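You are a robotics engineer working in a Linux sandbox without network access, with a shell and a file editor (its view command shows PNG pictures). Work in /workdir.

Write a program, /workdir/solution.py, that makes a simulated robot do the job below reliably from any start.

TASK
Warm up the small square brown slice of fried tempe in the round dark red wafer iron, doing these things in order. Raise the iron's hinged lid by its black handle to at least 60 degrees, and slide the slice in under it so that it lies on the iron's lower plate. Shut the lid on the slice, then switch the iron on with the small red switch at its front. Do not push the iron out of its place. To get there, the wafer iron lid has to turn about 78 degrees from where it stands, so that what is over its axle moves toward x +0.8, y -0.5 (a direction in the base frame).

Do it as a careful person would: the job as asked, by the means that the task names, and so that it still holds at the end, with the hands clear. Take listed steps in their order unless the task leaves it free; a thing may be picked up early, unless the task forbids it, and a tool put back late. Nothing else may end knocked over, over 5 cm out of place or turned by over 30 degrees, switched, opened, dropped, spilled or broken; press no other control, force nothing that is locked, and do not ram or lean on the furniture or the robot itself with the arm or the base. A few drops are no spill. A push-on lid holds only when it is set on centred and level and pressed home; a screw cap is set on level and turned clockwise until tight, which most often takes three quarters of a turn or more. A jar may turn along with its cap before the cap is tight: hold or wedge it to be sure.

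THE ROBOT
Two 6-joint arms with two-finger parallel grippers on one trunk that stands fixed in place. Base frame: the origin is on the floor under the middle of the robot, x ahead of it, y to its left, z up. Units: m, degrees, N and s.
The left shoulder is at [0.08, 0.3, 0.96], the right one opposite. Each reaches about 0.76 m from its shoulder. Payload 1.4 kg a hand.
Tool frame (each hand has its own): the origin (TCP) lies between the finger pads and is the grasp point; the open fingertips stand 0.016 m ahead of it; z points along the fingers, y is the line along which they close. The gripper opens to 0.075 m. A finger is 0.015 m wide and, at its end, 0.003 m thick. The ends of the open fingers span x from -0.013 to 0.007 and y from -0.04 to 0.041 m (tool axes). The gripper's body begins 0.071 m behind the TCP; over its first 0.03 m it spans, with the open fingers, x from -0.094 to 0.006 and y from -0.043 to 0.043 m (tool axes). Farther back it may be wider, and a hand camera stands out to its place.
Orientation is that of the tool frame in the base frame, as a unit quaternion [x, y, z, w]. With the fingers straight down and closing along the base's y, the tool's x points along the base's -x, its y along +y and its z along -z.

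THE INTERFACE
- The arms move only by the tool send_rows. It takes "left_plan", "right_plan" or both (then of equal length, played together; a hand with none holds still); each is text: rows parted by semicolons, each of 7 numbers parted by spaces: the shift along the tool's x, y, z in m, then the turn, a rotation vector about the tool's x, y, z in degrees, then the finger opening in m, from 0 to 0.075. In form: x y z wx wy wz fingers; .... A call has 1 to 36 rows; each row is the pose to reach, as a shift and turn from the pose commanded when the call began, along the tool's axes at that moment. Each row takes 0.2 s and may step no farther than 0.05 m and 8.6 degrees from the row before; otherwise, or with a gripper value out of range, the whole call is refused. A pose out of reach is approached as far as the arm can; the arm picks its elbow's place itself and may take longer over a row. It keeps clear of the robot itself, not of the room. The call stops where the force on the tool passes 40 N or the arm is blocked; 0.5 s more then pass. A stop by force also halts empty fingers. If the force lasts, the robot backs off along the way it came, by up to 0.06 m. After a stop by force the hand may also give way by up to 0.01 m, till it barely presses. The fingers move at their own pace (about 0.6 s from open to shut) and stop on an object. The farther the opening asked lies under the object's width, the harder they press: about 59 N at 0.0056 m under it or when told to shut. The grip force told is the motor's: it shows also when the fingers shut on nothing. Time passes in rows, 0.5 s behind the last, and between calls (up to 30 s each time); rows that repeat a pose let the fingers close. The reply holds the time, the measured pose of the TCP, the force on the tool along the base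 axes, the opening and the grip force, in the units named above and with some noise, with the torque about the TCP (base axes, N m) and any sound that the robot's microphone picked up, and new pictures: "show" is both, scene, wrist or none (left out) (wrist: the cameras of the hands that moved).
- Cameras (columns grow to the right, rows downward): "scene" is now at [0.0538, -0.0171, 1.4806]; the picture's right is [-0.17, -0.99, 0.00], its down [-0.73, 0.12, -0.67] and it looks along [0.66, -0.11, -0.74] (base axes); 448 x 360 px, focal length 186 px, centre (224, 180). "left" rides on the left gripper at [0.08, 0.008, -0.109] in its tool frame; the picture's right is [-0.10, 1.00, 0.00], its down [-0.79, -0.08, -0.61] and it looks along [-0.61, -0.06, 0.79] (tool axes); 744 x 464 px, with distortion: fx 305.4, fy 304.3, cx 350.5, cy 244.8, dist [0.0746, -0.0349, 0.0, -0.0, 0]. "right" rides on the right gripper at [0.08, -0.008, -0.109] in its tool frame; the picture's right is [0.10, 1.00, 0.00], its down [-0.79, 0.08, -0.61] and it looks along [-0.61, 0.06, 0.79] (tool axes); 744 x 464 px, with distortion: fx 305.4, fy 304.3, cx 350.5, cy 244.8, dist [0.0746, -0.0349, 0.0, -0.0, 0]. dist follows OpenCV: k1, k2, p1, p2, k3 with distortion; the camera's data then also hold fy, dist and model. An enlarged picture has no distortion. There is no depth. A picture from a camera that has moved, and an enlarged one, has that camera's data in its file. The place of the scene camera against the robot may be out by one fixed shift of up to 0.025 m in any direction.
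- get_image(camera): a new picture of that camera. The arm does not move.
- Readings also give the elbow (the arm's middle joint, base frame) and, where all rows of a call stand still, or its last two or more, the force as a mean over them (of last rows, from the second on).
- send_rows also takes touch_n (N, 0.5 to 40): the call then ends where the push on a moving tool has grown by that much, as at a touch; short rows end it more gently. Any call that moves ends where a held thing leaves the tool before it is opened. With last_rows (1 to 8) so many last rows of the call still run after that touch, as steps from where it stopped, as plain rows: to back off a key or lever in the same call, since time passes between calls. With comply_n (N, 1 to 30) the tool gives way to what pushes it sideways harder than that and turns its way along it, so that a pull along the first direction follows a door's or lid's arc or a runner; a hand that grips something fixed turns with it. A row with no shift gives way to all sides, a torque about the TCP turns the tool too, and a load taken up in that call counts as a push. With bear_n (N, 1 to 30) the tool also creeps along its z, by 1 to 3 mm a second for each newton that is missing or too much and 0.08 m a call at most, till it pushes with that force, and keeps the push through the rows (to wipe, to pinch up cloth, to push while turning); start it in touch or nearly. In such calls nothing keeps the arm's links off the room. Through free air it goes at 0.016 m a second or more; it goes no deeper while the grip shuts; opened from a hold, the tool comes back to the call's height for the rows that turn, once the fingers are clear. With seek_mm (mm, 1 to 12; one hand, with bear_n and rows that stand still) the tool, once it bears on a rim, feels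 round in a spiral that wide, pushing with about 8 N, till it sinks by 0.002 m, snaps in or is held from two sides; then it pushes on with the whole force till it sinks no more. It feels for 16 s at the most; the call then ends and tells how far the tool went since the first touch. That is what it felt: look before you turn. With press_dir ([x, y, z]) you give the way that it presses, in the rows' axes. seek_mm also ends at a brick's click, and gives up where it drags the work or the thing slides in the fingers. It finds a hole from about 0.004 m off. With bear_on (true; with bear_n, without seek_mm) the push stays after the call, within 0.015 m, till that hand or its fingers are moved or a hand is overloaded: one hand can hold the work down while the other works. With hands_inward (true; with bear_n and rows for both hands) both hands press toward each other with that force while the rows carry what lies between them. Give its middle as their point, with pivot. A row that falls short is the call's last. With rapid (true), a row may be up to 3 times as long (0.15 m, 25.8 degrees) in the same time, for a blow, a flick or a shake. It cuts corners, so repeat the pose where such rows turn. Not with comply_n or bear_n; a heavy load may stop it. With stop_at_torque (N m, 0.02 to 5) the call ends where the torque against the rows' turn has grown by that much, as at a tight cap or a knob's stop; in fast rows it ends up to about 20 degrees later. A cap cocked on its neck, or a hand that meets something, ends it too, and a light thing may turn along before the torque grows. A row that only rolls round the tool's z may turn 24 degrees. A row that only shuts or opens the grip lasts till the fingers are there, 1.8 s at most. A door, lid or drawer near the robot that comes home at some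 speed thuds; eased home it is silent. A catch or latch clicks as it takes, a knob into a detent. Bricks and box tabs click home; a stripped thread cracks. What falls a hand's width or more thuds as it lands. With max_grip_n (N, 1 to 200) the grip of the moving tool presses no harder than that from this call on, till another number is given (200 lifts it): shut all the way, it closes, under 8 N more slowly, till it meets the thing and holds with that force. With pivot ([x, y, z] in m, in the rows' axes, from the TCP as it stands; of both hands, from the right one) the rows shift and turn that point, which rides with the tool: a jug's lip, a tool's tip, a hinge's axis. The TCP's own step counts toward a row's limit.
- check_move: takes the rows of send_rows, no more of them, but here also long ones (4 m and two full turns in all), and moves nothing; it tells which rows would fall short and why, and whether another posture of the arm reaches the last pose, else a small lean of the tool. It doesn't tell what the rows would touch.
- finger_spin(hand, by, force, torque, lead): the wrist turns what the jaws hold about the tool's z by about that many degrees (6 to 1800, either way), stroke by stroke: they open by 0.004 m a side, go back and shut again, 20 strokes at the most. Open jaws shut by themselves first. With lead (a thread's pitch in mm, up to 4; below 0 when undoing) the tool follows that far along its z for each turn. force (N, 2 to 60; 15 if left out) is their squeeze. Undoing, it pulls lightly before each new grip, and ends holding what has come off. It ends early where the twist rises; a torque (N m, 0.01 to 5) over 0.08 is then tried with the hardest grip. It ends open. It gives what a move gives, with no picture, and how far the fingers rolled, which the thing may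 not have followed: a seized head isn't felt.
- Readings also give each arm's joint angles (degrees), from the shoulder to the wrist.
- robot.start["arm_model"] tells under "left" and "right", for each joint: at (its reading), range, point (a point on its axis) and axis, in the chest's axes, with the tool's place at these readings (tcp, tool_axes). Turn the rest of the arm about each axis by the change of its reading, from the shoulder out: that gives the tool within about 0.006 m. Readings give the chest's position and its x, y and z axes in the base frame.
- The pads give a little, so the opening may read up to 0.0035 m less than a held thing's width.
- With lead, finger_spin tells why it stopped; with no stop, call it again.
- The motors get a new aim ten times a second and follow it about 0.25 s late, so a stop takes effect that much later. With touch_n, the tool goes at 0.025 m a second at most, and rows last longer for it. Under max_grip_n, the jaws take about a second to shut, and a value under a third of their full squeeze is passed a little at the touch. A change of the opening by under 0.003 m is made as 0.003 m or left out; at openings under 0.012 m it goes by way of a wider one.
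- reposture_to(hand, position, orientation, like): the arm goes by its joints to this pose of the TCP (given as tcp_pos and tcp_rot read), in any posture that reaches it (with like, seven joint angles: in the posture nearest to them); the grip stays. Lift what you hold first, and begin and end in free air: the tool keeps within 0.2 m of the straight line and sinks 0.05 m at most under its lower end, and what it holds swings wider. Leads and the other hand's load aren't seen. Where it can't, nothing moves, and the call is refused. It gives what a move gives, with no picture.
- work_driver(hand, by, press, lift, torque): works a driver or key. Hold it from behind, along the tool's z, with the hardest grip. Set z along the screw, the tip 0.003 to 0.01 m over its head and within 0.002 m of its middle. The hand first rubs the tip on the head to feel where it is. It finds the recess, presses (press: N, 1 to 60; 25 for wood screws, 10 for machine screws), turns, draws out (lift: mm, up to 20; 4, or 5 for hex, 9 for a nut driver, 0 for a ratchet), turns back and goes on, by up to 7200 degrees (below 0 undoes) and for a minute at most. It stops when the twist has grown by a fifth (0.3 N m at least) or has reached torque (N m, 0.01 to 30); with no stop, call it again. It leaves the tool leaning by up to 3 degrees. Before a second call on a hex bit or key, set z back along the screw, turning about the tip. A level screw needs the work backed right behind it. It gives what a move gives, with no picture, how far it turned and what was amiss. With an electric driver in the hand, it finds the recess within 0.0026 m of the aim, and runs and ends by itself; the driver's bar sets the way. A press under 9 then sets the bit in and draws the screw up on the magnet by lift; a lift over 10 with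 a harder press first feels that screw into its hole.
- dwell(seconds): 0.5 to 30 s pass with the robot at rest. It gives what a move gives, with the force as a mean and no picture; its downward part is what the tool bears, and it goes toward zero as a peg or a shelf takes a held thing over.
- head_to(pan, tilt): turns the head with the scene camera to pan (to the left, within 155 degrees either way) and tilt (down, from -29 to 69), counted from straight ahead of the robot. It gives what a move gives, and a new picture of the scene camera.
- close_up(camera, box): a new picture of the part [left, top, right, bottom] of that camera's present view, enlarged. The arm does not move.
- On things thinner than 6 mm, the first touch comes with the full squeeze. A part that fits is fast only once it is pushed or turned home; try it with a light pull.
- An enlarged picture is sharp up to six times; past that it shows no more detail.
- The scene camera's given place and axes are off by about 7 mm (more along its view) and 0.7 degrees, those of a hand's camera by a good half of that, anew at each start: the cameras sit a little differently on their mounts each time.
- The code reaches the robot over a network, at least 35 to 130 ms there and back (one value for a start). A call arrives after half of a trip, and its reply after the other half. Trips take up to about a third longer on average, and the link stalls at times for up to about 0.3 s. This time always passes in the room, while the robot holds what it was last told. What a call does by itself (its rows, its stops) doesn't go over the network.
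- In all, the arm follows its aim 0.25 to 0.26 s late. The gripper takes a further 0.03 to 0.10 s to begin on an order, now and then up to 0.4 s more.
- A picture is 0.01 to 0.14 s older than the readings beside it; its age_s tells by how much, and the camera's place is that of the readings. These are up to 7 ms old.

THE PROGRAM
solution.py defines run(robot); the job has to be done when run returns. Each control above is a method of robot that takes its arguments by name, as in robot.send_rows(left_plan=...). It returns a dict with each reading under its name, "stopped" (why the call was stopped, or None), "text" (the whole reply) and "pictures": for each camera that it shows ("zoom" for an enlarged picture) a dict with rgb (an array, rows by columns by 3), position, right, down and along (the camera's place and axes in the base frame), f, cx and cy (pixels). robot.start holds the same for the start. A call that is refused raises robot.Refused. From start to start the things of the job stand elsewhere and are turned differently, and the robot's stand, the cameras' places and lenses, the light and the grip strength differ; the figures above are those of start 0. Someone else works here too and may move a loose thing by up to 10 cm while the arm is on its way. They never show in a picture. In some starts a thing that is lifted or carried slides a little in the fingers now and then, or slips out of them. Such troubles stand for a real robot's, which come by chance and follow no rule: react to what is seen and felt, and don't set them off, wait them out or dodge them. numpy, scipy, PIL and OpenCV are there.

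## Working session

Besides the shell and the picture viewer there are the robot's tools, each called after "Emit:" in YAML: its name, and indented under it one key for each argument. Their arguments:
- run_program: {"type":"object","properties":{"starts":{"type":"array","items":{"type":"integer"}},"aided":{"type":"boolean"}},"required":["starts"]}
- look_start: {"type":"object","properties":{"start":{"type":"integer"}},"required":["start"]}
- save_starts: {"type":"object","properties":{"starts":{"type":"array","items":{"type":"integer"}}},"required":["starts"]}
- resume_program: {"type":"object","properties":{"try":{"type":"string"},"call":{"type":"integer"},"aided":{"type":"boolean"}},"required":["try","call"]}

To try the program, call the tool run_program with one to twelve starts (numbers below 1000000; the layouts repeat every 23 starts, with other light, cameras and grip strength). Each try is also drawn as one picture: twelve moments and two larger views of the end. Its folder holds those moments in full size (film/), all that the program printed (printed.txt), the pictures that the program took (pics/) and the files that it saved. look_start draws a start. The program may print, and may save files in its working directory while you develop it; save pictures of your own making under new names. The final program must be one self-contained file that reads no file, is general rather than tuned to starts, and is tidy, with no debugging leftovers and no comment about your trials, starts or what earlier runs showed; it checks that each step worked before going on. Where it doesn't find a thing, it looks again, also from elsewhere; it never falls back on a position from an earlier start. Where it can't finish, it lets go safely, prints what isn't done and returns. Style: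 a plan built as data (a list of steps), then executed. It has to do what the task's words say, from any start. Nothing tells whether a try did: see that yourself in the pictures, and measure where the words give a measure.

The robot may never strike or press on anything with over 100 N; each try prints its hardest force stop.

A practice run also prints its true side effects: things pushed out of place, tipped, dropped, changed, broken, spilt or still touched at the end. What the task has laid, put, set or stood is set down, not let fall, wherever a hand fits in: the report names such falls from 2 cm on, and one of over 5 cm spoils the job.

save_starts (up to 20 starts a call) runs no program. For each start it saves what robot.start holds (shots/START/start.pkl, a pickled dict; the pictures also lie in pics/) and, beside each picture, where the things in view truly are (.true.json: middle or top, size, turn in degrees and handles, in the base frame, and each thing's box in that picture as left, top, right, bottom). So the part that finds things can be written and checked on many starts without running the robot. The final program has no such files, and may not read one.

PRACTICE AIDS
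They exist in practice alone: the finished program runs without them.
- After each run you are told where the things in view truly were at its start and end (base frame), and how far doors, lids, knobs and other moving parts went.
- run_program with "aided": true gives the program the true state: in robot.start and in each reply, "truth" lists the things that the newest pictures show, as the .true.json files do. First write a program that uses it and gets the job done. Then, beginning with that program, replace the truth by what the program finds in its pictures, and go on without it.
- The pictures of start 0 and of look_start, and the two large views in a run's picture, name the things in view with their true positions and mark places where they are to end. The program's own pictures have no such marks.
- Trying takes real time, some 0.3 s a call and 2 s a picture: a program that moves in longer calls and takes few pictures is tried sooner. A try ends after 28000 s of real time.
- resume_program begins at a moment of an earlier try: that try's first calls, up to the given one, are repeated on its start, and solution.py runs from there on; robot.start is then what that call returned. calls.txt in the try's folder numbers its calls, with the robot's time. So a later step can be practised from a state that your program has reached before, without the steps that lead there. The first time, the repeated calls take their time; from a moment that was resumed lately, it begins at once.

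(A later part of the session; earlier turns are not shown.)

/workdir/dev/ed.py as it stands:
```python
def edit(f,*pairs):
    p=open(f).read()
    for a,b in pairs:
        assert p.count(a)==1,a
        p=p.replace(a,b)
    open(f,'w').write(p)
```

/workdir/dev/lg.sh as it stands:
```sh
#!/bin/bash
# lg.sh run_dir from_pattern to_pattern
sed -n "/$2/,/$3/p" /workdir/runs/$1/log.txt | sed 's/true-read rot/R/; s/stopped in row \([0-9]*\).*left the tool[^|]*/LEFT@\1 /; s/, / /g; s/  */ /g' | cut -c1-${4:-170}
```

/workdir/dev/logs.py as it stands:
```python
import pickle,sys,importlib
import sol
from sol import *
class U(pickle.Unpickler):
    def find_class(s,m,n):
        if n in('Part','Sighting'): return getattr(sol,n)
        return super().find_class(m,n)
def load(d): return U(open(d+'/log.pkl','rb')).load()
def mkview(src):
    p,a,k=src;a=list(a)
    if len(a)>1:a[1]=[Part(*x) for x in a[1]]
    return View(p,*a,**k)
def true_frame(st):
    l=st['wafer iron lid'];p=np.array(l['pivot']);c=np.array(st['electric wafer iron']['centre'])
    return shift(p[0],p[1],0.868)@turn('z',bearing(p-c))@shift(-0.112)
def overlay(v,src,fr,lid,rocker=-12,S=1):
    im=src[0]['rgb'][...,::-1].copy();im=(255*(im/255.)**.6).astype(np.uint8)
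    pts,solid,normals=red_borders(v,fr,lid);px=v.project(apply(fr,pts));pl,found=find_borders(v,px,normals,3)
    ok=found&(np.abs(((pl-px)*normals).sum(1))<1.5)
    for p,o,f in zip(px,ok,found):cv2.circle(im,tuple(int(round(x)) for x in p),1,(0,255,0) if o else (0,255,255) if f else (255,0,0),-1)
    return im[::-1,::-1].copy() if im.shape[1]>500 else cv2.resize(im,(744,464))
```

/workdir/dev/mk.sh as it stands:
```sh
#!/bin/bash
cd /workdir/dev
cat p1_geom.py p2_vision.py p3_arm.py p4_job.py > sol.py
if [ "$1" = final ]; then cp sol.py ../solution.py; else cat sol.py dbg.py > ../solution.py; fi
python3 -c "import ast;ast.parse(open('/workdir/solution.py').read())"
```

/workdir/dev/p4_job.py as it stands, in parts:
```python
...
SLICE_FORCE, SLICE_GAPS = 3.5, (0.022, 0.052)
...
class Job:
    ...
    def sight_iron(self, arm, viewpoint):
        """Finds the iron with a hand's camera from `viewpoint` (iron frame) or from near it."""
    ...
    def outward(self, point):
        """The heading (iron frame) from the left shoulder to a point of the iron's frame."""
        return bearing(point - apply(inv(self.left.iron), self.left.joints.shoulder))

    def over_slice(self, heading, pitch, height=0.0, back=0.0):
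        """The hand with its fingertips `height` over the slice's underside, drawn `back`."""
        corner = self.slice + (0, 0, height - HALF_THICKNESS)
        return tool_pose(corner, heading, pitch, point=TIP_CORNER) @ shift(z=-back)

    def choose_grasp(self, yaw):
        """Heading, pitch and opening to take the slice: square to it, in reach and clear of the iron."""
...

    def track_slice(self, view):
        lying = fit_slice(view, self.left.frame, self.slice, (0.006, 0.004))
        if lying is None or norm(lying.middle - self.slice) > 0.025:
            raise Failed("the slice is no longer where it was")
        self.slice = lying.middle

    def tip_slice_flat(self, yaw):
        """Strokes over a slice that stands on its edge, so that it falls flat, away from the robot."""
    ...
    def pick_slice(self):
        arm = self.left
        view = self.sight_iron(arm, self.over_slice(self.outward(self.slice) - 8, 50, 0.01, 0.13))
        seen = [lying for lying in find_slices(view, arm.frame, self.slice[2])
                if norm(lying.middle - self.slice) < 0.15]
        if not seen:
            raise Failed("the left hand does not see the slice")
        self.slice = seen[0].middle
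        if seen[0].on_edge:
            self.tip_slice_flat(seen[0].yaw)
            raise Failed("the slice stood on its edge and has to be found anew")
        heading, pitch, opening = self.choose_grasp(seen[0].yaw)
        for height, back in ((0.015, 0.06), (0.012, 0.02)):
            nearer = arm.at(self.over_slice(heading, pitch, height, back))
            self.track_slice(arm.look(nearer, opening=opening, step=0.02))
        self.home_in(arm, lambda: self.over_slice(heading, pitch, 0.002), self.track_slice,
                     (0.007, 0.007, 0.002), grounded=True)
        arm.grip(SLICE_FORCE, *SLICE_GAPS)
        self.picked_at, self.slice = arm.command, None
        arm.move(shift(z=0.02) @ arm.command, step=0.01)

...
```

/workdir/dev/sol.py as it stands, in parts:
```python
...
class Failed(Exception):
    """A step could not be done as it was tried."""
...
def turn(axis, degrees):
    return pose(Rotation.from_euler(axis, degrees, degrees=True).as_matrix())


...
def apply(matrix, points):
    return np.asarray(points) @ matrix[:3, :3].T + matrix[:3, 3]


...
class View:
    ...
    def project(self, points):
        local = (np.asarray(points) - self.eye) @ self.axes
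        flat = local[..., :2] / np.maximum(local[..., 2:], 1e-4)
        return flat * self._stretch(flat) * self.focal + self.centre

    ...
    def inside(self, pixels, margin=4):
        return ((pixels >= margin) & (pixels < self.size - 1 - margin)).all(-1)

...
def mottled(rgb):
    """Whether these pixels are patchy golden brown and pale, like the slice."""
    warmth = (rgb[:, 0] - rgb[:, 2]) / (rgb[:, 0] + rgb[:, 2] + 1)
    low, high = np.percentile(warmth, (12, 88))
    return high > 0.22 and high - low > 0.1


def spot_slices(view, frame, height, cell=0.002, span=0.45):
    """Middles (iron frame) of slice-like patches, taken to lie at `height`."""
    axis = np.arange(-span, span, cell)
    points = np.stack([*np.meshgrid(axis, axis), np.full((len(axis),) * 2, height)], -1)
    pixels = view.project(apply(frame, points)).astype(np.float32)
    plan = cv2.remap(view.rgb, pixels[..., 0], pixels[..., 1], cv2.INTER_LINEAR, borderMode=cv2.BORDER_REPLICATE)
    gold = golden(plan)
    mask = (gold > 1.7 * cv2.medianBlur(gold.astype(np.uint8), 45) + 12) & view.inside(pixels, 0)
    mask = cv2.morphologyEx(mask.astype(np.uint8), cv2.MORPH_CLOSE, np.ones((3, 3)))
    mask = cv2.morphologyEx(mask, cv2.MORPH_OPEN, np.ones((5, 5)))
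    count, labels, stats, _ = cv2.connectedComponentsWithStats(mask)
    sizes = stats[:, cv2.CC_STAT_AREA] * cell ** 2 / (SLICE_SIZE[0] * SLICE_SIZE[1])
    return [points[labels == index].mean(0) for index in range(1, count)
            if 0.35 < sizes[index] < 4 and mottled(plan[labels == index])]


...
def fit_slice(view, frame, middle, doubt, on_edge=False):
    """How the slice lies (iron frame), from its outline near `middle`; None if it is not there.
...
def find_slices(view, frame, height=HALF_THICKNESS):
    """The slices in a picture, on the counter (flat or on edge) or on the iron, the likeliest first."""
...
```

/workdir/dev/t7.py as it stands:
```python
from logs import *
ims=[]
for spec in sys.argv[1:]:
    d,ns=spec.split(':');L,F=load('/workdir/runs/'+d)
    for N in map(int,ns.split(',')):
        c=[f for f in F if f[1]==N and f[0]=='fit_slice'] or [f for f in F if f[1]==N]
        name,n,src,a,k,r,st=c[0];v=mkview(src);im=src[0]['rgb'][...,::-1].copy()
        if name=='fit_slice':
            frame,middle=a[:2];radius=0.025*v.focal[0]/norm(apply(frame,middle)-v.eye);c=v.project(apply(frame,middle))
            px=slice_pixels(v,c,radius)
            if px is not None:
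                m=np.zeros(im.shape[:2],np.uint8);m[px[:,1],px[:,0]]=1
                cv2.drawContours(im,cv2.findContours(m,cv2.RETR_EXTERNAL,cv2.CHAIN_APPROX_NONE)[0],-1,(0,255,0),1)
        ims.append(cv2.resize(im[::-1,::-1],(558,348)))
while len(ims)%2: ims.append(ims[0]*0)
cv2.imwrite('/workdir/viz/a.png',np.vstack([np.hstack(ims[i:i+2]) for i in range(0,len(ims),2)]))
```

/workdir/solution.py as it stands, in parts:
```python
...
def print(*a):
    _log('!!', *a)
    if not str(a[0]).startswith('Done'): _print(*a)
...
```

View /workdir/runs/022_start1001/film.png

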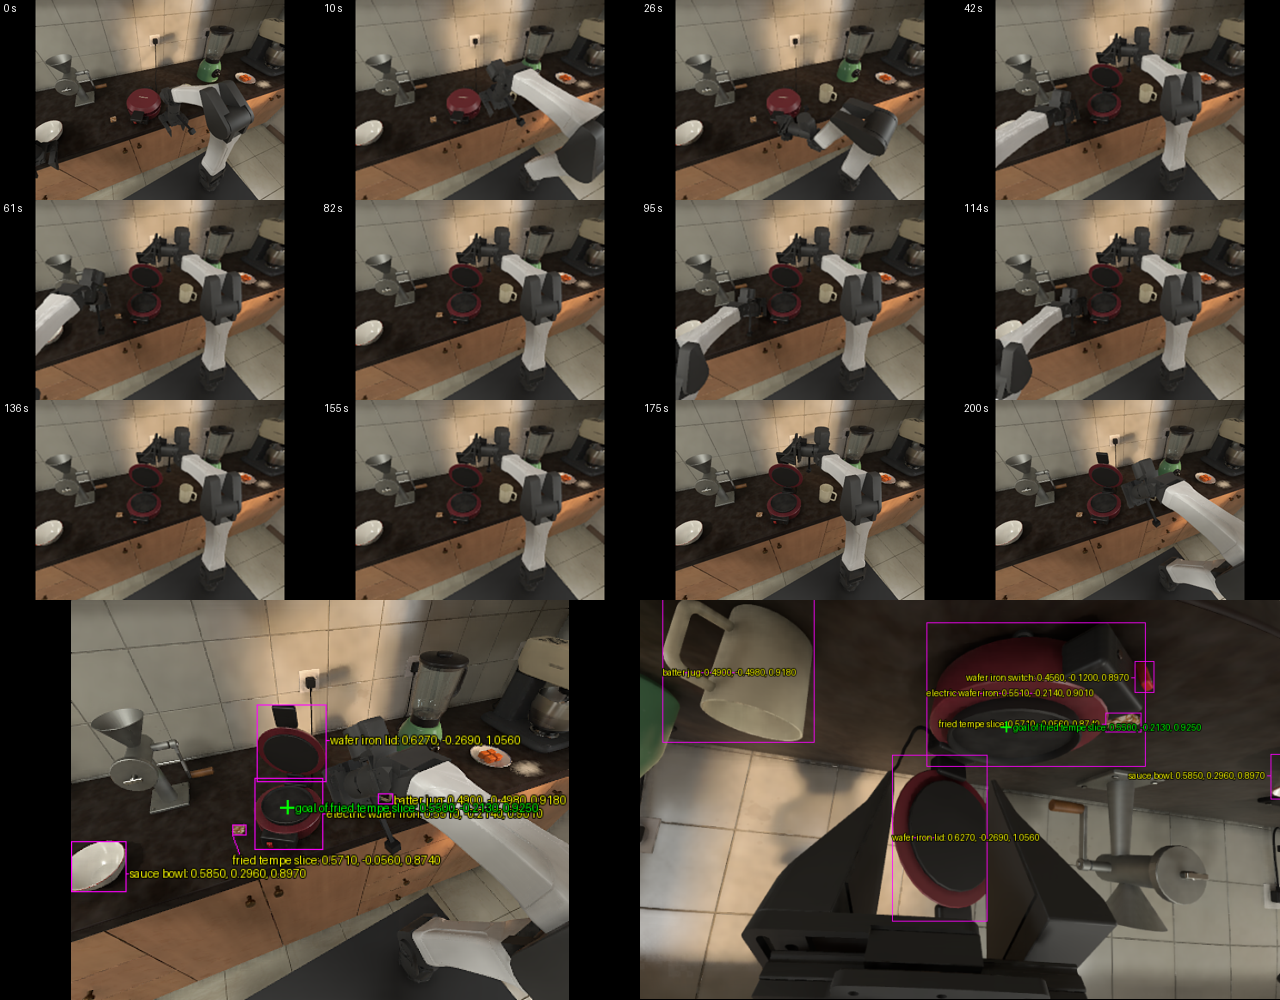

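```bash
cd /workdir/dev && ./lg.sh 022_start1001 '^#24 ' '^#54 ' 260; python3 t7.py 022_start1001:59,61,31,89
```

```text
#24 t39.5 l n10 [0.491 0.0556 1.0073] F [-4.6 3.1 -3.0] o 0.0751 0.0 q [28 22 78 39 83 -8] 
 iron@25 share 0.86 n 242 lid 75.6 tcp [-206.6 182.5 141.9] moved [-2.8 7.4 9.6] 
 iron@25 share 0.86 n 241 lid 75.6 tcp [-206.6 182.3 141.9] moved [21. 35.2 10.2] 
 iron@25 share 0.86 n 243 lid 75.6 tcp [-206.5 182.6 142. ] moved [-36.2 -25.2 9.7] 
 slice@25 [-113.6 163.2 6. ] -> (array([-112.6 161.6 4.3]) 30 0.54 0.0) 
 slice@25 [-128.3 165.3 17. ] -> None 
< choose_grasp (np.float64(28.89808142149535) np.float64(46.0) 0.065)
#26 t42.4 l n7 [0.5042 -0.0072 0.9384] F [-3.2 3.0 -0.6] o 0.0651 0.1 q [ 39 34 78 28 110 26] 
 slice@27 [-113.6 163.2 6. ] -> (array([-111.1 166.3 7.9]) 31 0.48 0.0) 
#28 t44.2 l n5 [0.5344 -0.0106 0.9105] F [-4.6 3.3 -0.2] o 0.0651 0.0 q [ 37 41 72 26 109 25] 
 slice@29 [-111.1 166.3 7.9] -> (array([-110.5 168.3 8. ]) 30 0.5 0.0) 
#30 t46.5 l n8 [0.5541 -0.0147 0.886] F [-5.2 3.2 0.5] o 0.0651 0.1 q [ 36 47 68 25 108 24] 
 slice@31 [-110.5 168.3 8. ] -> (array([-111.7 167.5 8.7]) 30 0.41 0.0) 
< home_in 
#32 t50.1 l n3 [0.5575 -0.0177 0.8883] F [0.1 0.1 1.5] o 0.0284 5.3 q [ 36 47 67 24 108 24] 
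#33 t51.3 l n3 [0.5575 -0.0177 0.8883] F [0.4 -0.1 2.1] o 0.0284 5.2 q [ 36 47 67 24 108 24] 
#34 t52.7 l n4 [0.5535 -0.0149 0.8917] F [-1.8 1.4 -1.7] o 0.0284 5.6 q [ 36 47 66 27 108 24] 
< pick_slice 
#35 t55.8 l n4 [0.554 -0.015 0.9777] F [-2.0 1.7 0.1] o 0.0143 0.1 q [ 36 47 46 46 108 24] LEFT@4 
#36 t57.0 l n3 [0.5538 -0.0155 0.9779] F [1.3 -2.1 2.1] o 0.0 8.3 q [ 36 47 46 46 108 24] 
#37 t58.2 l n3 [0.5538 -0.0155 0.9779] F [1.8 -2.0 0.4] o 0.0 9.0 q [ 36 47 46 46 108 24] 
!! the left hand lost its hold
#38 t59.6 l n3 [0.5538 -0.0153 0.9779] F [1.3 -1.2 0.8] o 0.0219 0.2 q [ 36 47 46 46 108 24] 
#39 t61.0 l n4 [0.509 -0.0077 1.0241] F [5.5 -4.0 2.6] o 0.0219 0.2 q [ 38 37 53 50 110 26] 
#40 t64.1 l n12 [0.3637 0.3002 1.0613] F [2.8 -0.5 2.2] o 0.0219 0.0 q [ 0 -23 113 44 90 0] 
 iron@41 share 0.94 n 563 lid 75.8 tcp [ 0.1 -0.2 -0.1] moved [ 0.1 -0.2 -0.1] 
 slice@43 [-90.3 141. 6. ] -> None 
 slice@43 [-97.7 135.2 17. ] -> (array([-91.8 139.3 8.2]) 106 1.1 1.0) 
 slice@43 [145.6 382.1 6. ] -> None 
 slice@43 [133.9 371.9 17. ] -> None 
< find_slice 
#44 t68.7 l n12 [0.4847 0.0164 1.0061] F [-1.2 1.0 0.0] o 0.0219 0.1 q [32 26 73 40 82 -6] 
 iron@45 share 0.84 n 263 lid 76.8 tcp [-190.3 147.7 136.7] moved [-2.3 -0.1 -3. ] 
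 iron@45 share 0.84 n 262 lid 76.8 tcp [-190.3 147.6 136.7] moved [23.7 45.5 -3.2] 
 iron@45 share 0.84 n 262 lid 76.8 tcp [-190.3 147.7 136.7] moved [-34.1 -34.8 -2.8] 
 slice@45 [-78.2 126.8 6. ] -> None 
 slice@45 [-95. 129.7 17. ] -> (array([-90.7 135.1 12.2]) 104 0.47 1.0) 
#46 t74.8 l n23 [0.5629 -0.0591 0.9806] F [-1.8 1.0 0.3] o 0.0 32.0 q [35 56 30 49 89 2] 
#47 t76.3 l n3 [0.5619 -0.0588 0.9738] F [-4.7 3.0 -2.1] o 0.0751 0.2 q [35 56 31 49 89 2] 
< tip_slice_flat 
!! the slice stood on its edge and has to be found anew
#48 t77.5 l n3 [0.5619 -0.0588 0.9738] F [-4.9 3.0 -2.7] o 0.0751 0.1 q [35 56 31 49 89 2] 
#49 t78.9 l n4 [0.5258 -0.0317 1.0205] F [8.8 -7.4 4.0] o 0.0751 0.0 q [35 41 48 47 89 2] 
#50 t82.1 l n13 [0.365 0.3008 1.0611] F [1.6 -1.0 2.7] o 0.0751 0.1 q [ 0 -23 113 44 90 0] 
 iron@51 share 0.94 n 564 lid 75.8 tcp [ 0. -0.1 0. ] moved [ 0. -0.1 0. ] 
 slice@53 [-77.2 139. 6. ] -> (array([-71.4 143.6 -3.3]) 102 0.65 0.0) 
 slice@53 [-84.8 133.2 17. ] -> (array([-85.9 132.6 16.6]) 117 2.28 1.0) 
 slice@53 [145.3 381.9 6. ] -> None 
 slice@53 [133.6 371.7 17. ] -> None 
< find_slice 
#54 t86.8 l n12 [0.5047 0.0088 0.997] F [-5.7 2.8 -2.7] o 0.0751 0.0 q [31 32 66 42 82 -6] 
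```

View /workdir/viz/a.png

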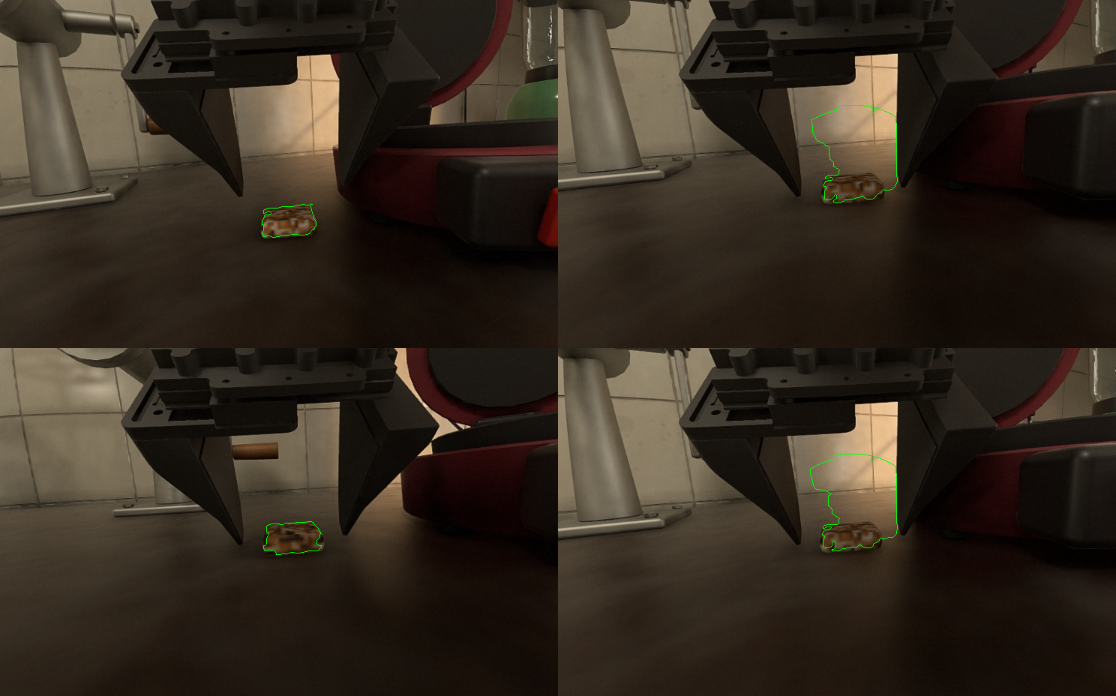

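```bash
cd /workdir/runs && ls 022_start1001 022_start1001/pics | head -30; for d in 01[3-8]* 022*; do [ -f $d/log.txt ] && echo -n "$d " && grep -B2 -m1 '^< pick_slice' $d/log.txt | head -1 | sed 's/.* o \([0-9.]* [0-9.]*\) .*/\1/' | tr '\n' ' ' && grep -B1 -m1 '^< home_in' $d/log.txt | head -1 | cut -c1-120; done
```

```text
022_start1001:
calls.txt
film
film.png
log.pkl
log.txt
pics
printed.txt
solution.py

022_start1001/pics:
000_left.json
000_left.png
000_right.json
000_right.png
000_scene.json
000_scene.png
001_scene.json
001_scene.png
002_zoom.json
002_zoom.png
003_scene.json
003_scene.png
004_zoom.json
004_zoom.png
007_left.json
007_left.png
011_right.json
011_right.png
014_right.json
013_start0 0.0297 6.2     slice@31 [-121.6  173.3    7.1] -> (array([-120.2,  174.5,    5.6]), -41, 0.35) err [-1.5  3.2 -0.4] yaw 2
013_start17 0.0301 2.1     slice@31 [-139.4  153.6    4.5] -> (array([-140.6,  155.5,    3.4]), 70, 0.81) err [-3.5  1.3 -2.6] yaw 0
013_start19 0.0319 2.9     slice@35 [-126.2  176.6    1.6] -> (array([-126. ,  176.8,    1.7]), 109, 0.43) err [ 8.4  1.1 -4.3] yaw 3
013_start3 0.0265 6.6     slice@33 [-142.4  169.8   10. ] -> (array([-137.4,  172.5,    9.1]), 48, 0.56) err [ 8.9 10.3  3.1] yaw 2
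013_start7 0.0281 4.8     slice@31 [-106.2  158.6    5.4] -> (array([-106.7,  158.2,    6.2]), -27, 0.18) err [ 1.6 -6.8  0.2] yaw 1
013_start8 0.0302 2.7     slice@31 [-130.6  185.2    9.5] -> (array([-129.4,  184.5,    9.6]), 64, 0.39) err [-0.1  9.5  3.6] yaw 2
014_start101 0.0279 4.3     slice@31 [-146.6  164.     6.5] -> (array([-147.1,  163.5,    6.5]), -20, 0.18) err [-1.  -2.9  0.5] yaw -0
014_start102 0.0312 4.5     slice@31 [-141.6  163.9    3.6] -> (array([-142. ,  165. ,    2.3]), 166, 0.29) err [-5.6  3.1 -3.7] yaw 1
014_start103 0.0282 4.4     slice@33 [-114.5  171.2    4.3] -> (array([-117.4,  170.8,    4.7]), 177, 0.43) err [ 2.2 -5.3 -1.3] yaw 1
014_start104 0.0263 6.6     slice@47 [-165.2  138.2    7. ] -> (array([-165.7,  138. ,    7.3]), 32, 0.57) err [2.9 3.9 1.3] yaw 2
014_start105 0.0309 4.1     slice@31 [-143.9  180.4    7.7] -> (array([-144.3,  180.3,    8.4]), 83, 0.21) err [8.2 2.3 2.4] yaw -1
014_start106 0.0298 2.4     slice@31 [-112.   174.3    2.9] -> (array([-109.5,  176.3,    2.1]), 33, 0.69) err [ 2.2  7.5 -3.9] yaw 1
014_start107 0.0315 2.5     slice@31 [-137.2  168.    12.2] -> (array([-135.6,  168.5,   11.3]), -30, 0.22) err [-1.1  2.3  5.3] yaw -2
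014_start108 0.0312 4.2     slice@31 [-120.2  177.8    9.5] -> (array([-120.2,  176.1,    9.8]), 63, 0.43) err [-3.3 -0.9  3.8] yaw -84
014_start110 0.0309 4.2     slice@33 [-139.9  157.2    5.2] -> (array([-143.5,  157.7,    6.4]), 160, 0.46) err [-2.6 -4.8  0.4] yaw -88
014_start112 0.029 4.0     slice@31 [-104.7  160.6    5.9] -> (array([-102.6,  160.5,    6.1]), 10, 0.61) err [6.4 2.6 0.1] yaw 1
016_start116 0.0283 5.3     slice@33 [-125.4  177.2    5.5] -> (array([-124.1,  177.4,    5.4]), 37, 0.86) err [ 5.3  4.6 -0.6] yaw 3
016_start117 0.0281 4.7     slice@31 [-151.2  183.7    5.8] -> (array([-151.1,  183.6,    5.1]), 28, 0.2) err [-1.3  2.8 -0.9] yaw 1
016_start119 0.0309 4.0     slice@31 [-140.4  171.7    9.4] -> (array([-138.2,  172.4,    8.8]), 125, 0.22) err [4.1 7.4 2.8] yaw -1
016_start120 0.0312 4.9     slice@31 [-143.8  159.1    6.8] -> (array([-144.5,  158.6,    6.6]), 33, 0.41) err [-0.4 -0.6  0.6] yaw -85
016_start121 0.0302 5.4     slice@35 [-110.6  160.1    8.5] -> (array([-110. ,  160.3,    8.6]), 143, 0.51) err [1.6 1.5 2.6] yaw 2
016_start136 0.0311 4.2     slice@33 [-162.1  181.6    3. ] -> (array([-161.4,  181.6,    2.5]), 117, 0.24) err [-0.6  2.5 -3.5] yaw -2
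017_start106 0.0298 2.1     slice@43 [-197.7  158.8    4.1] -> (array([-198.2,  159. ,    4.2]), 30, 0.47) err [-1.   4.6 -1.8] yaw 1
017_start117 0.0262 6.7     slice@31 [-151.8  183.4    6.9] -> (array([-152.3,  183.2,    6.5]), 27, 0.25) err [-2.6  3.2  0.5] yaw 1
017_start119 0.0317 2.4     slice@31 [-140.8  171.3    9.5] -> (array([-138.1,  173. ,    8.8]), 126, 0.2) err [4.2 8.  2.8] yaw -1
017_start120 0.0328 3.1     slice@31 [-143.7  159.     7.5] -> (array([-145.6,  157.5,    7.8]), 34, 0.4) err [-2.1 -2.7  1.8] yaw -84
017_start121 0.0319 2.4     slice@35 [-111.1  160.3   10.1] -> (array([-110.2,  160.6,   10.1]), 144, 0.47) err [1.4 1.8 4.1] yaw 2
017_start136 0.0311 4.2     slice@33 [-162.   182.8    3.2] -> (array([-162.6,  182.6,    3.5]), 117, 0.21) err [-1.8  3.6 -2.5] yaw -2
018_start105 0.0319 2.2     slice@41 [-85.9 184.2   6.9] -> (array([-86.3, 184.7,   7.4]), 80, 0.21) err [7.4 0.6 1.4] yaw -1
018_start106 0.0298 2.3     slice@31 [-113.   174.3    3.3] -> (array([-111.5,  176. ,    2.8]), 32, 0.61) err [ 0.2  7.3 -3.2] yaw 1
018_start108 0.0329 2.2     slice@31 [-119.6  178.5    9.3] -> (array([-119.2,  177.2,    9.5]), 64, 0.38) err [-2.4  0.2  3.5] yaw -83
018_start117 0.029 3.0     slice@33 [-151.4  182.9    5.4] -> (array([-151. ,  183. ,    4.4]), 27, 0.2) err [-1.3  2.3 -1.6] yaw 1
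022_start1000 0.0265 6.6     slice@31 [-117.3  171.1    7.6] -> (array([-119.5,  170.7,    8. ]), 177, 0.4, 0.0) 
022_start1001 0.0284 5.2     slice@31 [-110.5  168.3    8. ] -> (array([-111.7,  167.5,    8.7]), 30, 0.41, 0.0) 
022_start1002 0.0317 3.0     slice@33 [-143.4  181.2   10. ] -> (array([-141.9,  181.8,   10.3]), 81, 0.28, 0.0) 
022_start1003 0.0298 2.9     slice@31 [-111.   176.1    3.2] -> (array([-108.1,  178.2,    2.4]), 35, 0.67, 0.0) 
022_start1004 0.0258 7.1     slice@31 [-134.9  163.8    5.8] -> (array([-135. ,  162.7,    5.8]), 150, 0.25, 0.0) 
022_start1005 0.0324 3.1     slice@33 [-117.5  180.1    8.8] -> (array([-117.1,  180.6,    8.8]), 149, 0.34, 0.0) 
```

```bash
cd /workdir/runs && for d in 005_start0 007_start0 012_start12 013_start0 014_start101 016_start116 017_start106 018_start105 019_start116; do echo -n "$d "; grep -h '^SLICE_FORCE' $d/solution.py; done; cd ../dev; ./lg.sh 016_start121 '^#34 ' '^#44 ' 260; sed -n 33,38p ../runs/022_start1001/calls.txt | cut -c1-400; python3 - <<'EOF'
from logs import *
L,F=load('/workdir/runs/022_start1001')
for n,name,k,rep in L:
    if n in (34,35): print(k);print(rep['text'])
EOF
```

```text
005_start0 007_start0 012_start12 SLICE_FORCE, SLICE_GAPS = 3.5, (0.022, 0.052)
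013_start0 SLICE_FORCE, SLICE_GAPS = 3.5, (0.022, 0.052)
014_start101 SLICE_FORCE, SLICE_GAPS = 3.5, (0.022, 0.052)
016_start116 SLICE_FORCE, SLICE_GAPS = 3.5, (0.022, 0.052)
017_start106 SLICE_FORCE, SLICE_GAPS = 3.5, (0.022, 0.052)
018_start105 SLICE_FORCE, SLICE_GAPS = 3.5, (0.022, 0.052)
019_start116 SLICE_FORCE, SLICE_GAPS = 3.5, (0.022, 0.052)
#34 t53.0 l n3 [0.5089 0.059 0.8938] F [-1.2 -1.4 3.7] o 0.065 0.2 q [ 37 36 83 32 128 50] |lid 77.0 sw -12.0 sl [0.511 0.067 0.874]
 slice@35 [-110.6 160.1 8.5] -> (array([-110. 160.3 8.6]) 143 0.51) err [1.6 1.5 2.6] yaw 2
< home_in 
#36 t56.4 l n3 [0.5091 0.0592 0.8938] F [-2.5 0.9 1.3] o 0.0302 4.9 q [ 37 36 83 32 128 50] |lid 77.0 sw -12.0 sl [0.511 0.066 0.874]
#37 t57.7 l n3 [0.5091 0.0592 0.8939] F [-2.6 0.7 1.4] o 0.0302 5.4 q [ 37 36 83 32 128 50] |lid 77.0 sw -12.0 sl [0.511 0.066 0.874]
#38 t59.1 l n4 [0.5077 0.0603 0.9035] F [-3.2 2.9 -1.0] o 0.0302 5.0 q [ 37 36 80 36 128 50] |lid 77.0 sw -12.0 sl [0.509 0.068 0.883]
< pick_slice 
!! sabotage drop 0.071
#39 t60.4 l n3 [0.5061 0.0626 0.9473] F [-0.5 -1.3 -2.7] o 0.0302 4.4 q [ 37 36 71 47 128 50] |lid 77.0 sw -12.0 sl [0.508 0.069 0.926]
#40 t61.7 l n2 [0.5059 0.0622 0.9475] F [-0.3 0.1 -1.4] o 0.0503 0.1 q [ 37 36 71 47 128 50] |lid 77.0 sw -12.0 sl [0.508 0.071 0.874]
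#41 t66.5 l n6 [0.5057 0.0618 0.9498] F [1.6 -1.6 -0.6] o 0.0 26.5 q [ 37 35 71 47 128 50] |lid 77.0 sw -12.0 sl [0.508 0.071 0.874]
#42 t67.7 l n3 [0.5057 0.0618 0.9498] F [1.1 -0.7 -0.7] o 0.0 26.9 q [ 37 35 71 47 128 50] |lid 77.0 sw -12.0 sl [0.508 0.071 0.874]
!! the left hand lost its hold
#43 t69.2 l n3 [0.5059 0.0614 0.9501] F [2.5 -3.8 0.0] o 0.022 0.1 q [ 37 35 71 47 128 50] |lid 77.0 sw -12.0 sl [0.508 0.071 0.874]
#44 t70.6 l n4 [0.4593 0.042 0.9969] F [-0.1 0.3 -2.2] o 0.022 0.2 q [ 42 31 66 60 130 56] |lid 77.0 sw -12.0 sl [0.508 0.071 0.874]
33 51.3 s send_rows
34 52.7 s send_rows
35 55.8 s send_rows
36 57.0 s send_rows
37 58.2 s send_rows
38 59.6 s send_rows
{'left_plan': '-0.00463 -0.00038 -0.00478 0.00000 -0.00000 0.00000 0.00000; -0.00925 -0.00075 -0.00957 0.00000 -0.00000 0.00000 0.00000; -0.01388 -0.00113 -0.01435 0.00000 -0.00000 0.00000 0.00000; -0.01388 -0.00113 -0.01435 0.00000 -0.00000 0.00000 0.00000'}
t: 52.7
left_tcp_pos: [0.5535, -0.0149, 0.8917]
left_tcp_rot: [0.039, 0.929, -0.04, 0.367]
left_ft_force: [-1.8, 1.4, -1.7]
left_wrist_torque: [0.0, -0.06, 0.05]
left_opening: 0.0284
left_gripper_force: 5.6
left_joint angles: [35.9, 47.1, 0.0, 65.8, 27.1, 108.3, 24.4]
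left_elbow: [0.2331, 0.1749, 1.1399]
right_tcp_pos: [0.588, -0.2649, 1.1964]
right_tcp_rot: [-0.4, 0.573, 0.248, 0.671]
right_ft_force: [-0.8, 0.5, 0.5]
right_wrist_torque: [-0.01, 0.01, -0.03]
right_opening: 0.05
right_gripper_force: 0.0
right_joint angles: [-12.8, 19.8, 0.0, 78.8, -12.0, 22.0, -11.5]
right_elbow: [0.1668, -0.3241, 1.2079]
left joints allow a turn about the tool's z of: [140.0, -90.0]
chest position: [0.0001, -0.0, 0.9601]
chest axes: [[1.0, 0.0, 0.0], [0.0, 1.0, 0.0], [0.0, 0.0, 1.0]]
head pan, tilt: [-27.2, 44.8]
{'left_plan': '-0.01205 -0.00069 -0.01355 -0.12750 0.19782 0.08684 0.00000; -0.02411 -0.00137 -0.02711 -0.25500 0.39564 0.17368 0.00000; -0.03616 -0.00206 -0.04066 -0.38250 0.59346 0.26053 0.00000; -0.04821 -0.00275 -0.05421 -0.51000 0.79128 0.34737 0.00000'}
t: 55.8
left_tcp_pos: [0.554, -0.015, 0.9777]
left_tcp_rot: [0.039, 0.928, -0.042, 0.369]
left_ft_force: [-2.0, 1.7, 0.1]
left_wrist_torque: [-0.02, -0.03, 0.01]
left_opening: 0.0143
left_gripper_force: 0.1
left_joint angles: [35.9, 47.0, 0.0, 46.5, 46.0, 108.2, 24.3]
left_elbow: [0.2331, 0.1749, 1.1399]
right_tcp_pos: [0.588, -0.2649, 1.1964]
right_tcp_rot: [-0.4, 0.573, 0.248, 0.671]
right_ft_force: [-0.7, -0.3, 0.3]
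right_wrist_torque: [0.04, -0.01, 0.02]
right_opening: 0.05
right_gripper_force: 0.0
right_joint angles: [-12.8, 19.8, 0.0, 78.8, -12.0, 22.0, -11.5]
right_elbow: [0.1668, -0.3241, 1.2079]
left joints allow a turn about the tool's z of: [140.0, -90.0]
chest position: [0.0001, -0.0, 0.9601]
chest axes: [[1.0, 0.0, 0.0], [0.0, 1.0, 0.0], [0.0, 0.0, 1.0]]
head pan, tilt: [-27.2, 44.8]
stopped in row 4 (left hand): the held thing left the tool; the commanded pose is now the measured one
```

```bash
cd /workdir/dev && python3 - <<'EOF'
from ed import edit
edit('p2_vision.py',
('''def spot_slices(''','''def shows_slice(view, point):
    """Whether the picture is mottled like the slice close round a point."""
    pixels = view.project(point + np.mgrid[-8:9:2, -8:9:2, -3:4:2].reshape(3, -1).T * 0.001)
    columns, rows = pixels.round().astype(int).T
    return view.inside(pixels).all() and mottled(view.rgb[rows, columns])


def spot_slices('''))
EOF
./mk.sh; cat > t12.py <<'EOF'
from logs import *
import sol,collections,glob
np.set_printoptions(precision=2,suppress=True,linewidth=200)
D=[(d,n,src,a,norm(a[1]-true)<0.02) for d,n,src,a,k,r,true,yaw in U(open('/tmp/slicefits.pkl','rb')).load()]
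for d in glob.glob('/workdir/runs/022*'):
    D+=[(d[-13:],n,src,a,True) for name,n,src,a,k,r,st in load(d)[1] if name=='fit_slice']
def st(view,point):
    pixels = view.project(point + np.mgrid[-8:9:2, -8:9:2, -3:4:2].reshape(3, -1).T * 0.001)
    if not view.inside(pixels).all(): return None
    c,r=pixels.round().astype(int).T;rgb=view.rgb[r,c]
    w=(rgb[:, 0] - rgb[:, 2]) / (rgb[:, 0] + rgb[:, 2] + 1);lo,hi=np.percentile(w,(12,88));return hi,hi-lo
P=[];N=[]
for d,n,src,a,real in D:
    if a[2][0]>0.01 or not real: continue
    v=mkview(src);P.append(st(v,apply(a[0],a[1])))
    if not shows_slice(v,apply(a[0],a[1])): print('miss',d,n,P[-1])
    for ang in range(0,360,45):
        s=st(v,apply(a[0],a[1]+0.05*turn('z',ang)[:3,0]))
        if s: N.append(s)
P=np.array(P);N=np.array(N);print(len(P),np.percentile(P,(0,5,50),axis=0).T);print(len(N),np.percentile(N,(50,75,90,95),axis=0).T,((N[:,0]>.22)&(N[:,1]>.1)).mean())
EOF
python3 t12.py
```

```text
181 [[0.31 0.37 0.46]
 [0.17 0.21 0.26]]
1448 [[0.16 0.24 0.33 0.41]
 [0.04 0.08 0.14 0.19]] 0.15469613259668508
```

```bash
cd /workdir/dev && ./lg.sh 022_start1004 '^#28 ' '^#35 ' 200; cat > ../solution.py <<'EOF'
def run(robot):
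    row = "0 0 0 0 0 0 %.3f"
    for force in (2.0, 2.0, 2.0, 2.5, 2.5, 2.5, 2.5, 3.0, 3.0, 3.0, 3.0, 3.5, 3.5, 3.5, 3.5):
        out = []
        for _ in range(2):
            r = robot.send_rows(left_plan=";".join([row % 0] * 3), max_grip_n=force)
            out.append((r["t"], r["left_opening"], r["left_gripper_force"]))
        print(force, out)
        robot.send_rows(left_plan=";".join([row % 0.065] * 3))
    robot.send_rows(left_plan="0 0 -0.03 0 0 0 0.065; 0 0 -0.06 0 0 0 0.065")
EOF
```

```text
#28 t42.5 l n5 [0.5042 0.1377 0.911] F [-4.3 1.7 -0.8] o 0.0651 0.0 q [ 14 21 104 15 65 -29] 
 slice@29 [-134.1 166.7 5. ] -> (array([-134.9 163.8 5.8]) 152 0.28 0.0) 
#30 t44.6 l n7 [0.5193 0.1241 0.8885] F [-3.6 1.7 0.2] o 0.0651 0.2 q [ 15 26 102 11 66 -28] 
 slice@31 [-134.9 163.8 5.8] -> (array([-135. 162.7 5.8]) 150 0.25 0.0) 
< home_in 
#32 t48.8 l n3 [0.521 0.123 0.8894] F [-2.9 1.1 0.0] o 0.0258 7.5 q [ 15 26 102 11 66 -28] 
#33 t49.9 l n3 [0.521 0.123 0.8894] F [-2.6 1.7 -0.1] o 0.0258 7.1 q [ 15 26 102 11 66 -28] 
#34 t51.3 l n4 [0.5203 0.1228 0.8978] F [0.2 0.1 -3.8] o 0.0258 7.2 q [ 15 26 100 14 66 -28] 
< pick_slice 
#35 t52.6 l n4 [0.5164 0.1247 0.9707] F [0.1 0.2 -3.5] o 0.0258 6.7 q [ 15 22 88 32 66 -28] 
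```

Emit:
resume_program:
  try: "022_start1004"
  call: 31

```text
start 1004: the program ran to its end; ended at 135 s after 46 calls; force stops 0; side effects: none; picture: runs/023_start1004/film.png
truly, at the start (base frame, m): wafer iron lid middle [0.561, -0.086, 0.952], turned to -0.0 degrees (shut 0.0, open 100.0); fried tempe slice middle [0.519, 0.122, 0.874], turned 125.0 degrees; wafer iron switch middle [0.456, -0.009, 0.897], turned to -12.0 degrees (shut -12.0, open 12.0); batter jug middle [0.548, -0.377, 0.918], turned -147.0 degrees; sauce bowl middle [0.519, 0.421, 0.897], turned -87.0 degrees; electric wafer iron middle [0.565, -0.088, 0.901], turned -117.0 degrees; enamel milk cup middle [0.493, 0.542, 0.906], turned -87.0 degrees; utensil top drawer middle [0.648, -0.569, 0.678], slid to 0.0 (shut 0.0, open 0.384); blender speed dial middle [0.648, -0.664, 0.953], turned to 0.0 degrees (shut 0.0, open 120.0)
truly, at the end (base frame, m): wafer iron lid middle [0.643, -0.128, 1.055], turned to 74.0 degrees (shut 0.0, open 100.0); fried tempe slice middle [0.522, 0.124, 0.874], turned 128.0 degrees; wafer iron top [0.563, -0.087, 0.925], turned -117.0 degrees; wafer iron switch middle [0.455, -0.01, 0.897], turned to -12.0 degrees (shut -12.0, open 12.0); electric wafer iron middle [0.564, -0.088, 0.901], turned -117.0 degrees; sauce bowl middle [0.519, 0.421, 0.897], turned -87.0 degrees; peanut mill crank middle [0.771, 0.172, 0.989], turned to 0.0 degrees (shut 0.0, open 360.0); electric wafer iron cord middle [0.838, -0.244, 0.963]; batter jug middle [0.548, -0.377, 0.918], turned -147.0 degrees; enamel milk cup middle [0.493, 0.542, 0.906], turned -87.0 degrees; electric wafer iron plug middle [1.018, -0.296, 1.108], turned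 -87.0 degrees
truly, parts that move: wafer iron lid turns from 0 (shut) to 100 (open) degrees: -0 at the start, -0 to 74 on the way, 74 at the end; wafer iron switch turns from -12 (shut) to 12 (open) degrees: -12 at the start, -12 to -12 on the way, -12 at the end; utensil top drawer slides from 0 (shut) to 384 (open) mm: 0 at the start, 0 to 0 on the way, 0 at the end; blender speed dial turns from 0 (shut) to 120 (open) degrees: 0 at the start, 0 to 0 on the way, 0 at the end; peanut mill crank turns from 0 (shut) to 360 (open) degrees: 0 at the start, 0 to 0 on the way, 0 at the end
2.0 [(48.5, 0.0285, 3.0), (49.6, 0.0285, 3.3)]
2.0 [(54.5, 0.0285, 3.5), (55.7, 0.0285, 3.3)]
2.0 [(60.9, 0.0285, 3.5), (62.0, 0.0285, 2.8)]
2.5 [(66.5, 0.03, 1.8), (67.6, 0.03, 2.3)]
2.5 [(73.4, 0.0285, 3.5), (74.6, 0.0285, 3.7)]
2.5 [(79.5, 0.03, 2.2), (80.6, 0.03, 1.3)]
2.5 [(85.1, 0.0288, 2.6), (86.2, 0.0288, 3.1)]
3.0 [(90.9, 0.0285, 3.0), (92.1, 0.0288, 2.7)]
3.0 [(96.8, 0.0285, 3.0), (97.9, 0.0285, 3.6)]
3.0 [(102.8, 0.0279, 4.7), (103.9, 0.0279, 4.4)]
3.0 [(108.6, 0.0288, 3.5), (109.8, 0.0288, 3.4)]
3.5 [(114.4, 0.0285, 3.1), (115.6, 0.0285, 3.7)]
3.5 [(120.1, 0.0285, 3.1), (121.2, 0.0285, 3.4)]
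3.5 [(125.7, 0.0273, 6.0), (126.8, 0.0273, 5.5)]
3.5 [(131.5, 0.0273, 7.4), (132.7, 0.027, 6.3)]
```

```bash
cd /workdir/dev && cat > ../solution.py <<'EOF'
def run(robot):
    row = "0 0 0 0 0 0 %.3f"
    for k, forces in enumerate([(2.5, 2.5, 4, 4)] * 5 + [(3, 3)] * 8 + [(10, 10)]):
        out = []
        for force in forces:
            r = robot.send_rows(left_plan=";".join([row % 0] * 3), max_grip_n=force)
            out.append((r["left_opening"], r["left_gripper_force"]))
        print(forces, out)
        robot.send_rows(left_plan=";".join([row % (0.065 - 0.001 * k)] * 3))
    robot.send_rows(left_plan="0 0 -0.03 0 0 0 0.065; 0 0 -0.06 0 0 0 0.065")
EOF
```

```text
(no output)
```

Emit:
resume_program:
  try: "022_start1004"
  call: 31

```text
start 1004: the program ran to its end; ended at 135 s after 53 calls; force stops 0; side effects: none; picture: runs/024_start1004/film.png
truly, at the start (base frame, m): wafer iron lid middle [0.561, -0.086, 0.952], turned to -0.0 degrees (shut 0.0, open 100.0); fried tempe slice middle [0.519, 0.122, 0.874], turned 125.0 degrees; wafer iron switch middle [0.456, -0.009, 0.897], turned to -12.0 degrees (shut -12.0, open 12.0); batter jug middle [0.548, -0.377, 0.918], turned -147.0 degrees; sauce bowl middle [0.519, 0.421, 0.897], turned -87.0 degrees; electric wafer iron middle [0.565, -0.088, 0.901], turned -117.0 degrees; enamel milk cup middle [0.493, 0.542, 0.906], turned -87.0 degrees; utensil top drawer middle [0.648, -0.569, 0.678], slid to 0.0 (shut 0.0, open 0.384); blender speed dial middle [0.648, -0.664, 0.953], turned to 0.0 degrees (shut 0.0, open 120.0)
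truly, at the end (base frame, m): wafer iron lid middle [0.643, -0.128, 1.055], turned to 74.0 degrees (shut 0.0, open 100.0); fried tempe slice middle [0.524, 0.125, 0.874], turned 128.0 degrees; wafer iron top [0.563, -0.087, 0.925], turned -117.0 degrees; wafer iron switch middle [0.455, -0.01, 0.897], turned to -12.0 degrees (shut -12.0, open 12.0); electric wafer iron middle [0.564, -0.088, 0.901], turned -117.0 degrees; sauce bowl middle [0.519, 0.421, 0.897], turned -87.0 degrees; peanut mill crank middle [0.771, 0.172, 0.989], turned to 0.0 degrees (shut 0.0, open 360.0); electric wafer iron cord middle [0.838, -0.244, 0.963]; batter jug middle [0.548, -0.377, 0.918], turned -147.0 degrees; enamel milk cup middle [0.493, 0.542, 0.906], turned -87.0 degrees; electric wafer iron plug middle [1.018, -0.296, 1.108], turned -87.0 degrees
truly, parts that move: wafer iron lid turns from 0 (shut) to 100 (open) degrees: -0 at the start, -0 to 74 on the way, 74 at the end; wafer iron switch turns from -12 (shut) to 12 (open) degrees: -12 at the start, -12 to -12 on the way, -12 at the end; utensil top drawer slides from 0 (shut) to 384 (open) mm: 0 at the start, 0 to 0 on the way, 0 at the end; blender speed dial turns from 0 (shut) to 120 (open) degrees: 0 at the start, 0 to 0 on the way, 0 at the end; peanut mill crank turns from 0 (shut) to 360 (open) degrees: 0 at the start, 0 to 0 on the way, 0 at the end
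(2.5, 2.5, 4, 4) [(0.0285, 3.8), (0.0285, 3.9), (0.0285, 4.2), (0.0285, 3.9)]
(2.5, 2.5, 4, 4) [(0.03, 1.6), (0.03, 2.2), (0.0261, 7.6), (0.0261, 6.9)]
(2.5, 2.5, 4, 4) [(0.0282, 3.4), (0.0282, 3.6), (0.0282, 3.3), (0.0282, 3.7)]
(2.5, 2.5, 4, 4) [(0.0273, 3.7), (0.0276, 4.6), (0.0276, 4.5), (0.0276, 4.6)]
(2.5, 2.5, 4, 4) [(0.0279, 4.4), (0.0279, 3.8), (0.0279, 3.6), (0.0279, 3.9)]
(3, 3) [(0.0276, 3.3), (0.0279, 3.7)]
(3, 3) [(0.0273, 5.1), (0.0273, 4.8)]
(3, 3) [(0.0273, 6.9), (0.0267, 5.1)]
(3, 3) [(0.0279, 3.4), (0.0279, 3.9)]
(3, 3) [(0.0273, 4.5), (0.0273, 4.8)]
(3, 3) [(0.0267, 5.1), (0.0267, 5.0)]
(3, 3) [(0.0279, 3.8), (0.0279, 3.8)]
(3, 3) [(0.027, 4.6), (0.0273, 4.8)]
(10, 10) [(0.0258, 6.8), (0.0258, 7.0)]
```

```bash
cd /workdir/dev && python3 - <<'EOF'
from ed import edit
edit('p4_job.py',
("SLICE_FORCE, SLICE_GAPS = 3.5,","SLICE_FORCE, SLICE_GAPS = 2.7,"),
('''    def track_slice(self, view):
        lying = fit_slice(view, self.left.frame, self.slice, (0.006, 0.004))
        if lying is None or norm(lying.middle - self.slice) > 0.025:
            raise Failed("the slice is no longer where it was")
        self.slice = lying.middle
''','''    def sight_slice(self):
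        """Finds the slice with the left hand's camera, from one side after another."""
        for aside, pitch in ((-8, 50), (12, 60), (-25, 60)):
            view = self.sight_iron(self.left, self.over_slice(self.outward(self.slice) + aside, pitch, 0.01, 0.13))
            for lying in find_slices(view, self.left.frame, self.slice[2]):
                if norm(lying.middle - self.slice) < 0.15:
                    self.slice = lying.middle
                    return lying
        raise Failed("the left hand does not see the slice")

    def track_slice(self, view):
        """Refines the slice's place; where its outline blends into the background, it need only be there."""
        lying = fit_slice(view, self.left.frame, self.slice, (0.006, 0.004))
        if lying and lying.misfit < 1.2 and norm(lying.middle - self.slice) < 0.025:
            self.slice = lying.middle
        elif not shows_slice(view, apply(self.left.frame, self.slice)):
            raise Failed("the slice is no longer where it was")
'''),
('''        arm = self.left
        view = self.sight_iron(arm, self.over_slice(self.outward(self.slice) - 8, 50, 0.01, 0.13))
        seen = [lying for lying in find_slices(view, arm.frame, self.slice[2])
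                if norm(lying.middle - self.slice) < 0.15]
        if not seen:
            raise Failed("the left hand does not see the slice")
        self.slice = seen[0].middle
        if seen[0].on_edge:
            self.tip_slice_flat(seen[0].yaw)
            raise Failed("the slice stood on its edge and has to be found anew")
        heading, pitch, opening = self.choose_grasp(seen[0].yaw)
''','''        arm, lying = self.left, self.sight_slice()
        if lying.on_edge:
            self.tip_slice_flat(lying.yaw)
            raise Failed("the slice stood on its edge and has to be found anew")
        heading, pitch, opening = self.choose_grasp(lying.yaw)
'''))
EOF
./mk.sh; cat res.py; cat res.py >> ../solution.py
```

```text
def _ready_left(job):
    r = job.right; job.right = job.left
    try: job.ready_hands()
    finally: job.right = r
PLAN = [PLAN[0], PLAN[1], PLAN[2]._replace(action=_ready_left), PLAN[4]]
```

Emit:
resume_program:
  try: "022_start1001"
  call: 50

```text
start 1001: the program ran to its end; ended at 157 s after 53 calls; force stops 0; side effects: none; picture: runs/025_start1001/film.png
truly, at the start (base frame, m): wafer iron lid middle [0.547, -0.211, 0.952], turned to -0.0 degrees (shut 0.0, open 100.0); fried tempe slice middle [0.551, -0.014, 0.874], turned -7.0 degrees; wafer iron switch middle [0.456, -0.12, 0.897], turned to -12.0 degrees (shut -12.0, open 12.0); sauce bowl middle [0.585, 0.296, 0.897], turned -96.0 degrees; enamel milk cup middle [0.578, 0.419, 0.906], turned -96.0 degrees; electric wafer iron middle [0.551, -0.214, 0.901], turned -126.0 degrees; batter jug middle [0.49, -0.498, 0.918], turned -156.0 degrees; mould top drawer middle [0.69, 0.541, 0.646], slid to 0.0 (shut 0.0, open 0.384)
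truly, at the end (base frame, m): wafer iron lid middle [0.627, -0.269, 1.056], turned to 76.7 degrees (shut 0.0, open 100.0); fried tempe slice middle [0.526, -0.195, 0.931], turned -135.0 degrees; wafer iron top [0.55, -0.213, 0.925], turned -126.0 degrees; wafer iron switch middle [0.456, -0.12, 0.897], turned to -12.0 degrees (shut -12.0, open 12.0); sauce bowl middle [0.585, 0.296, 0.897], turned -96.0 degrees; electric wafer iron middle [0.551, -0.214, 0.901], turned -126.0 degrees; enamel milk cup middle [0.578, 0.419, 0.906], turned -96.0 degrees; electric wafer iron cord middle [0.797, -0.411, 0.963]; batter jug middle [0.49, -0.498, 0.918], turned -156.0 degrees; peanut mill crank middle [0.795, 0.011, 0.989], turned to 0.0 degrees (shut 0.0, open 360.0)
truly, parts that move: wafer iron lid turns from 0 (shut) to 100 (open) degrees: -0 at the start, -0 to 76.7 on the way, 76.7 at the end; wafer iron switch turns from -12 (shut) to 12 (open) degrees: -12 at the start, -12 to -12 on the way, -12 at the end; mould top drawer slides from 0 (shut) to 384 (open) mm: 0 at the start, 0 to 0 on the way, 0 at the end; peanut mill crank turns from 0 (shut) to 360 (open) degrees: 0 at the start, 0 to 0 on the way, 0 at the end
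  the left hand does not see the iron
```

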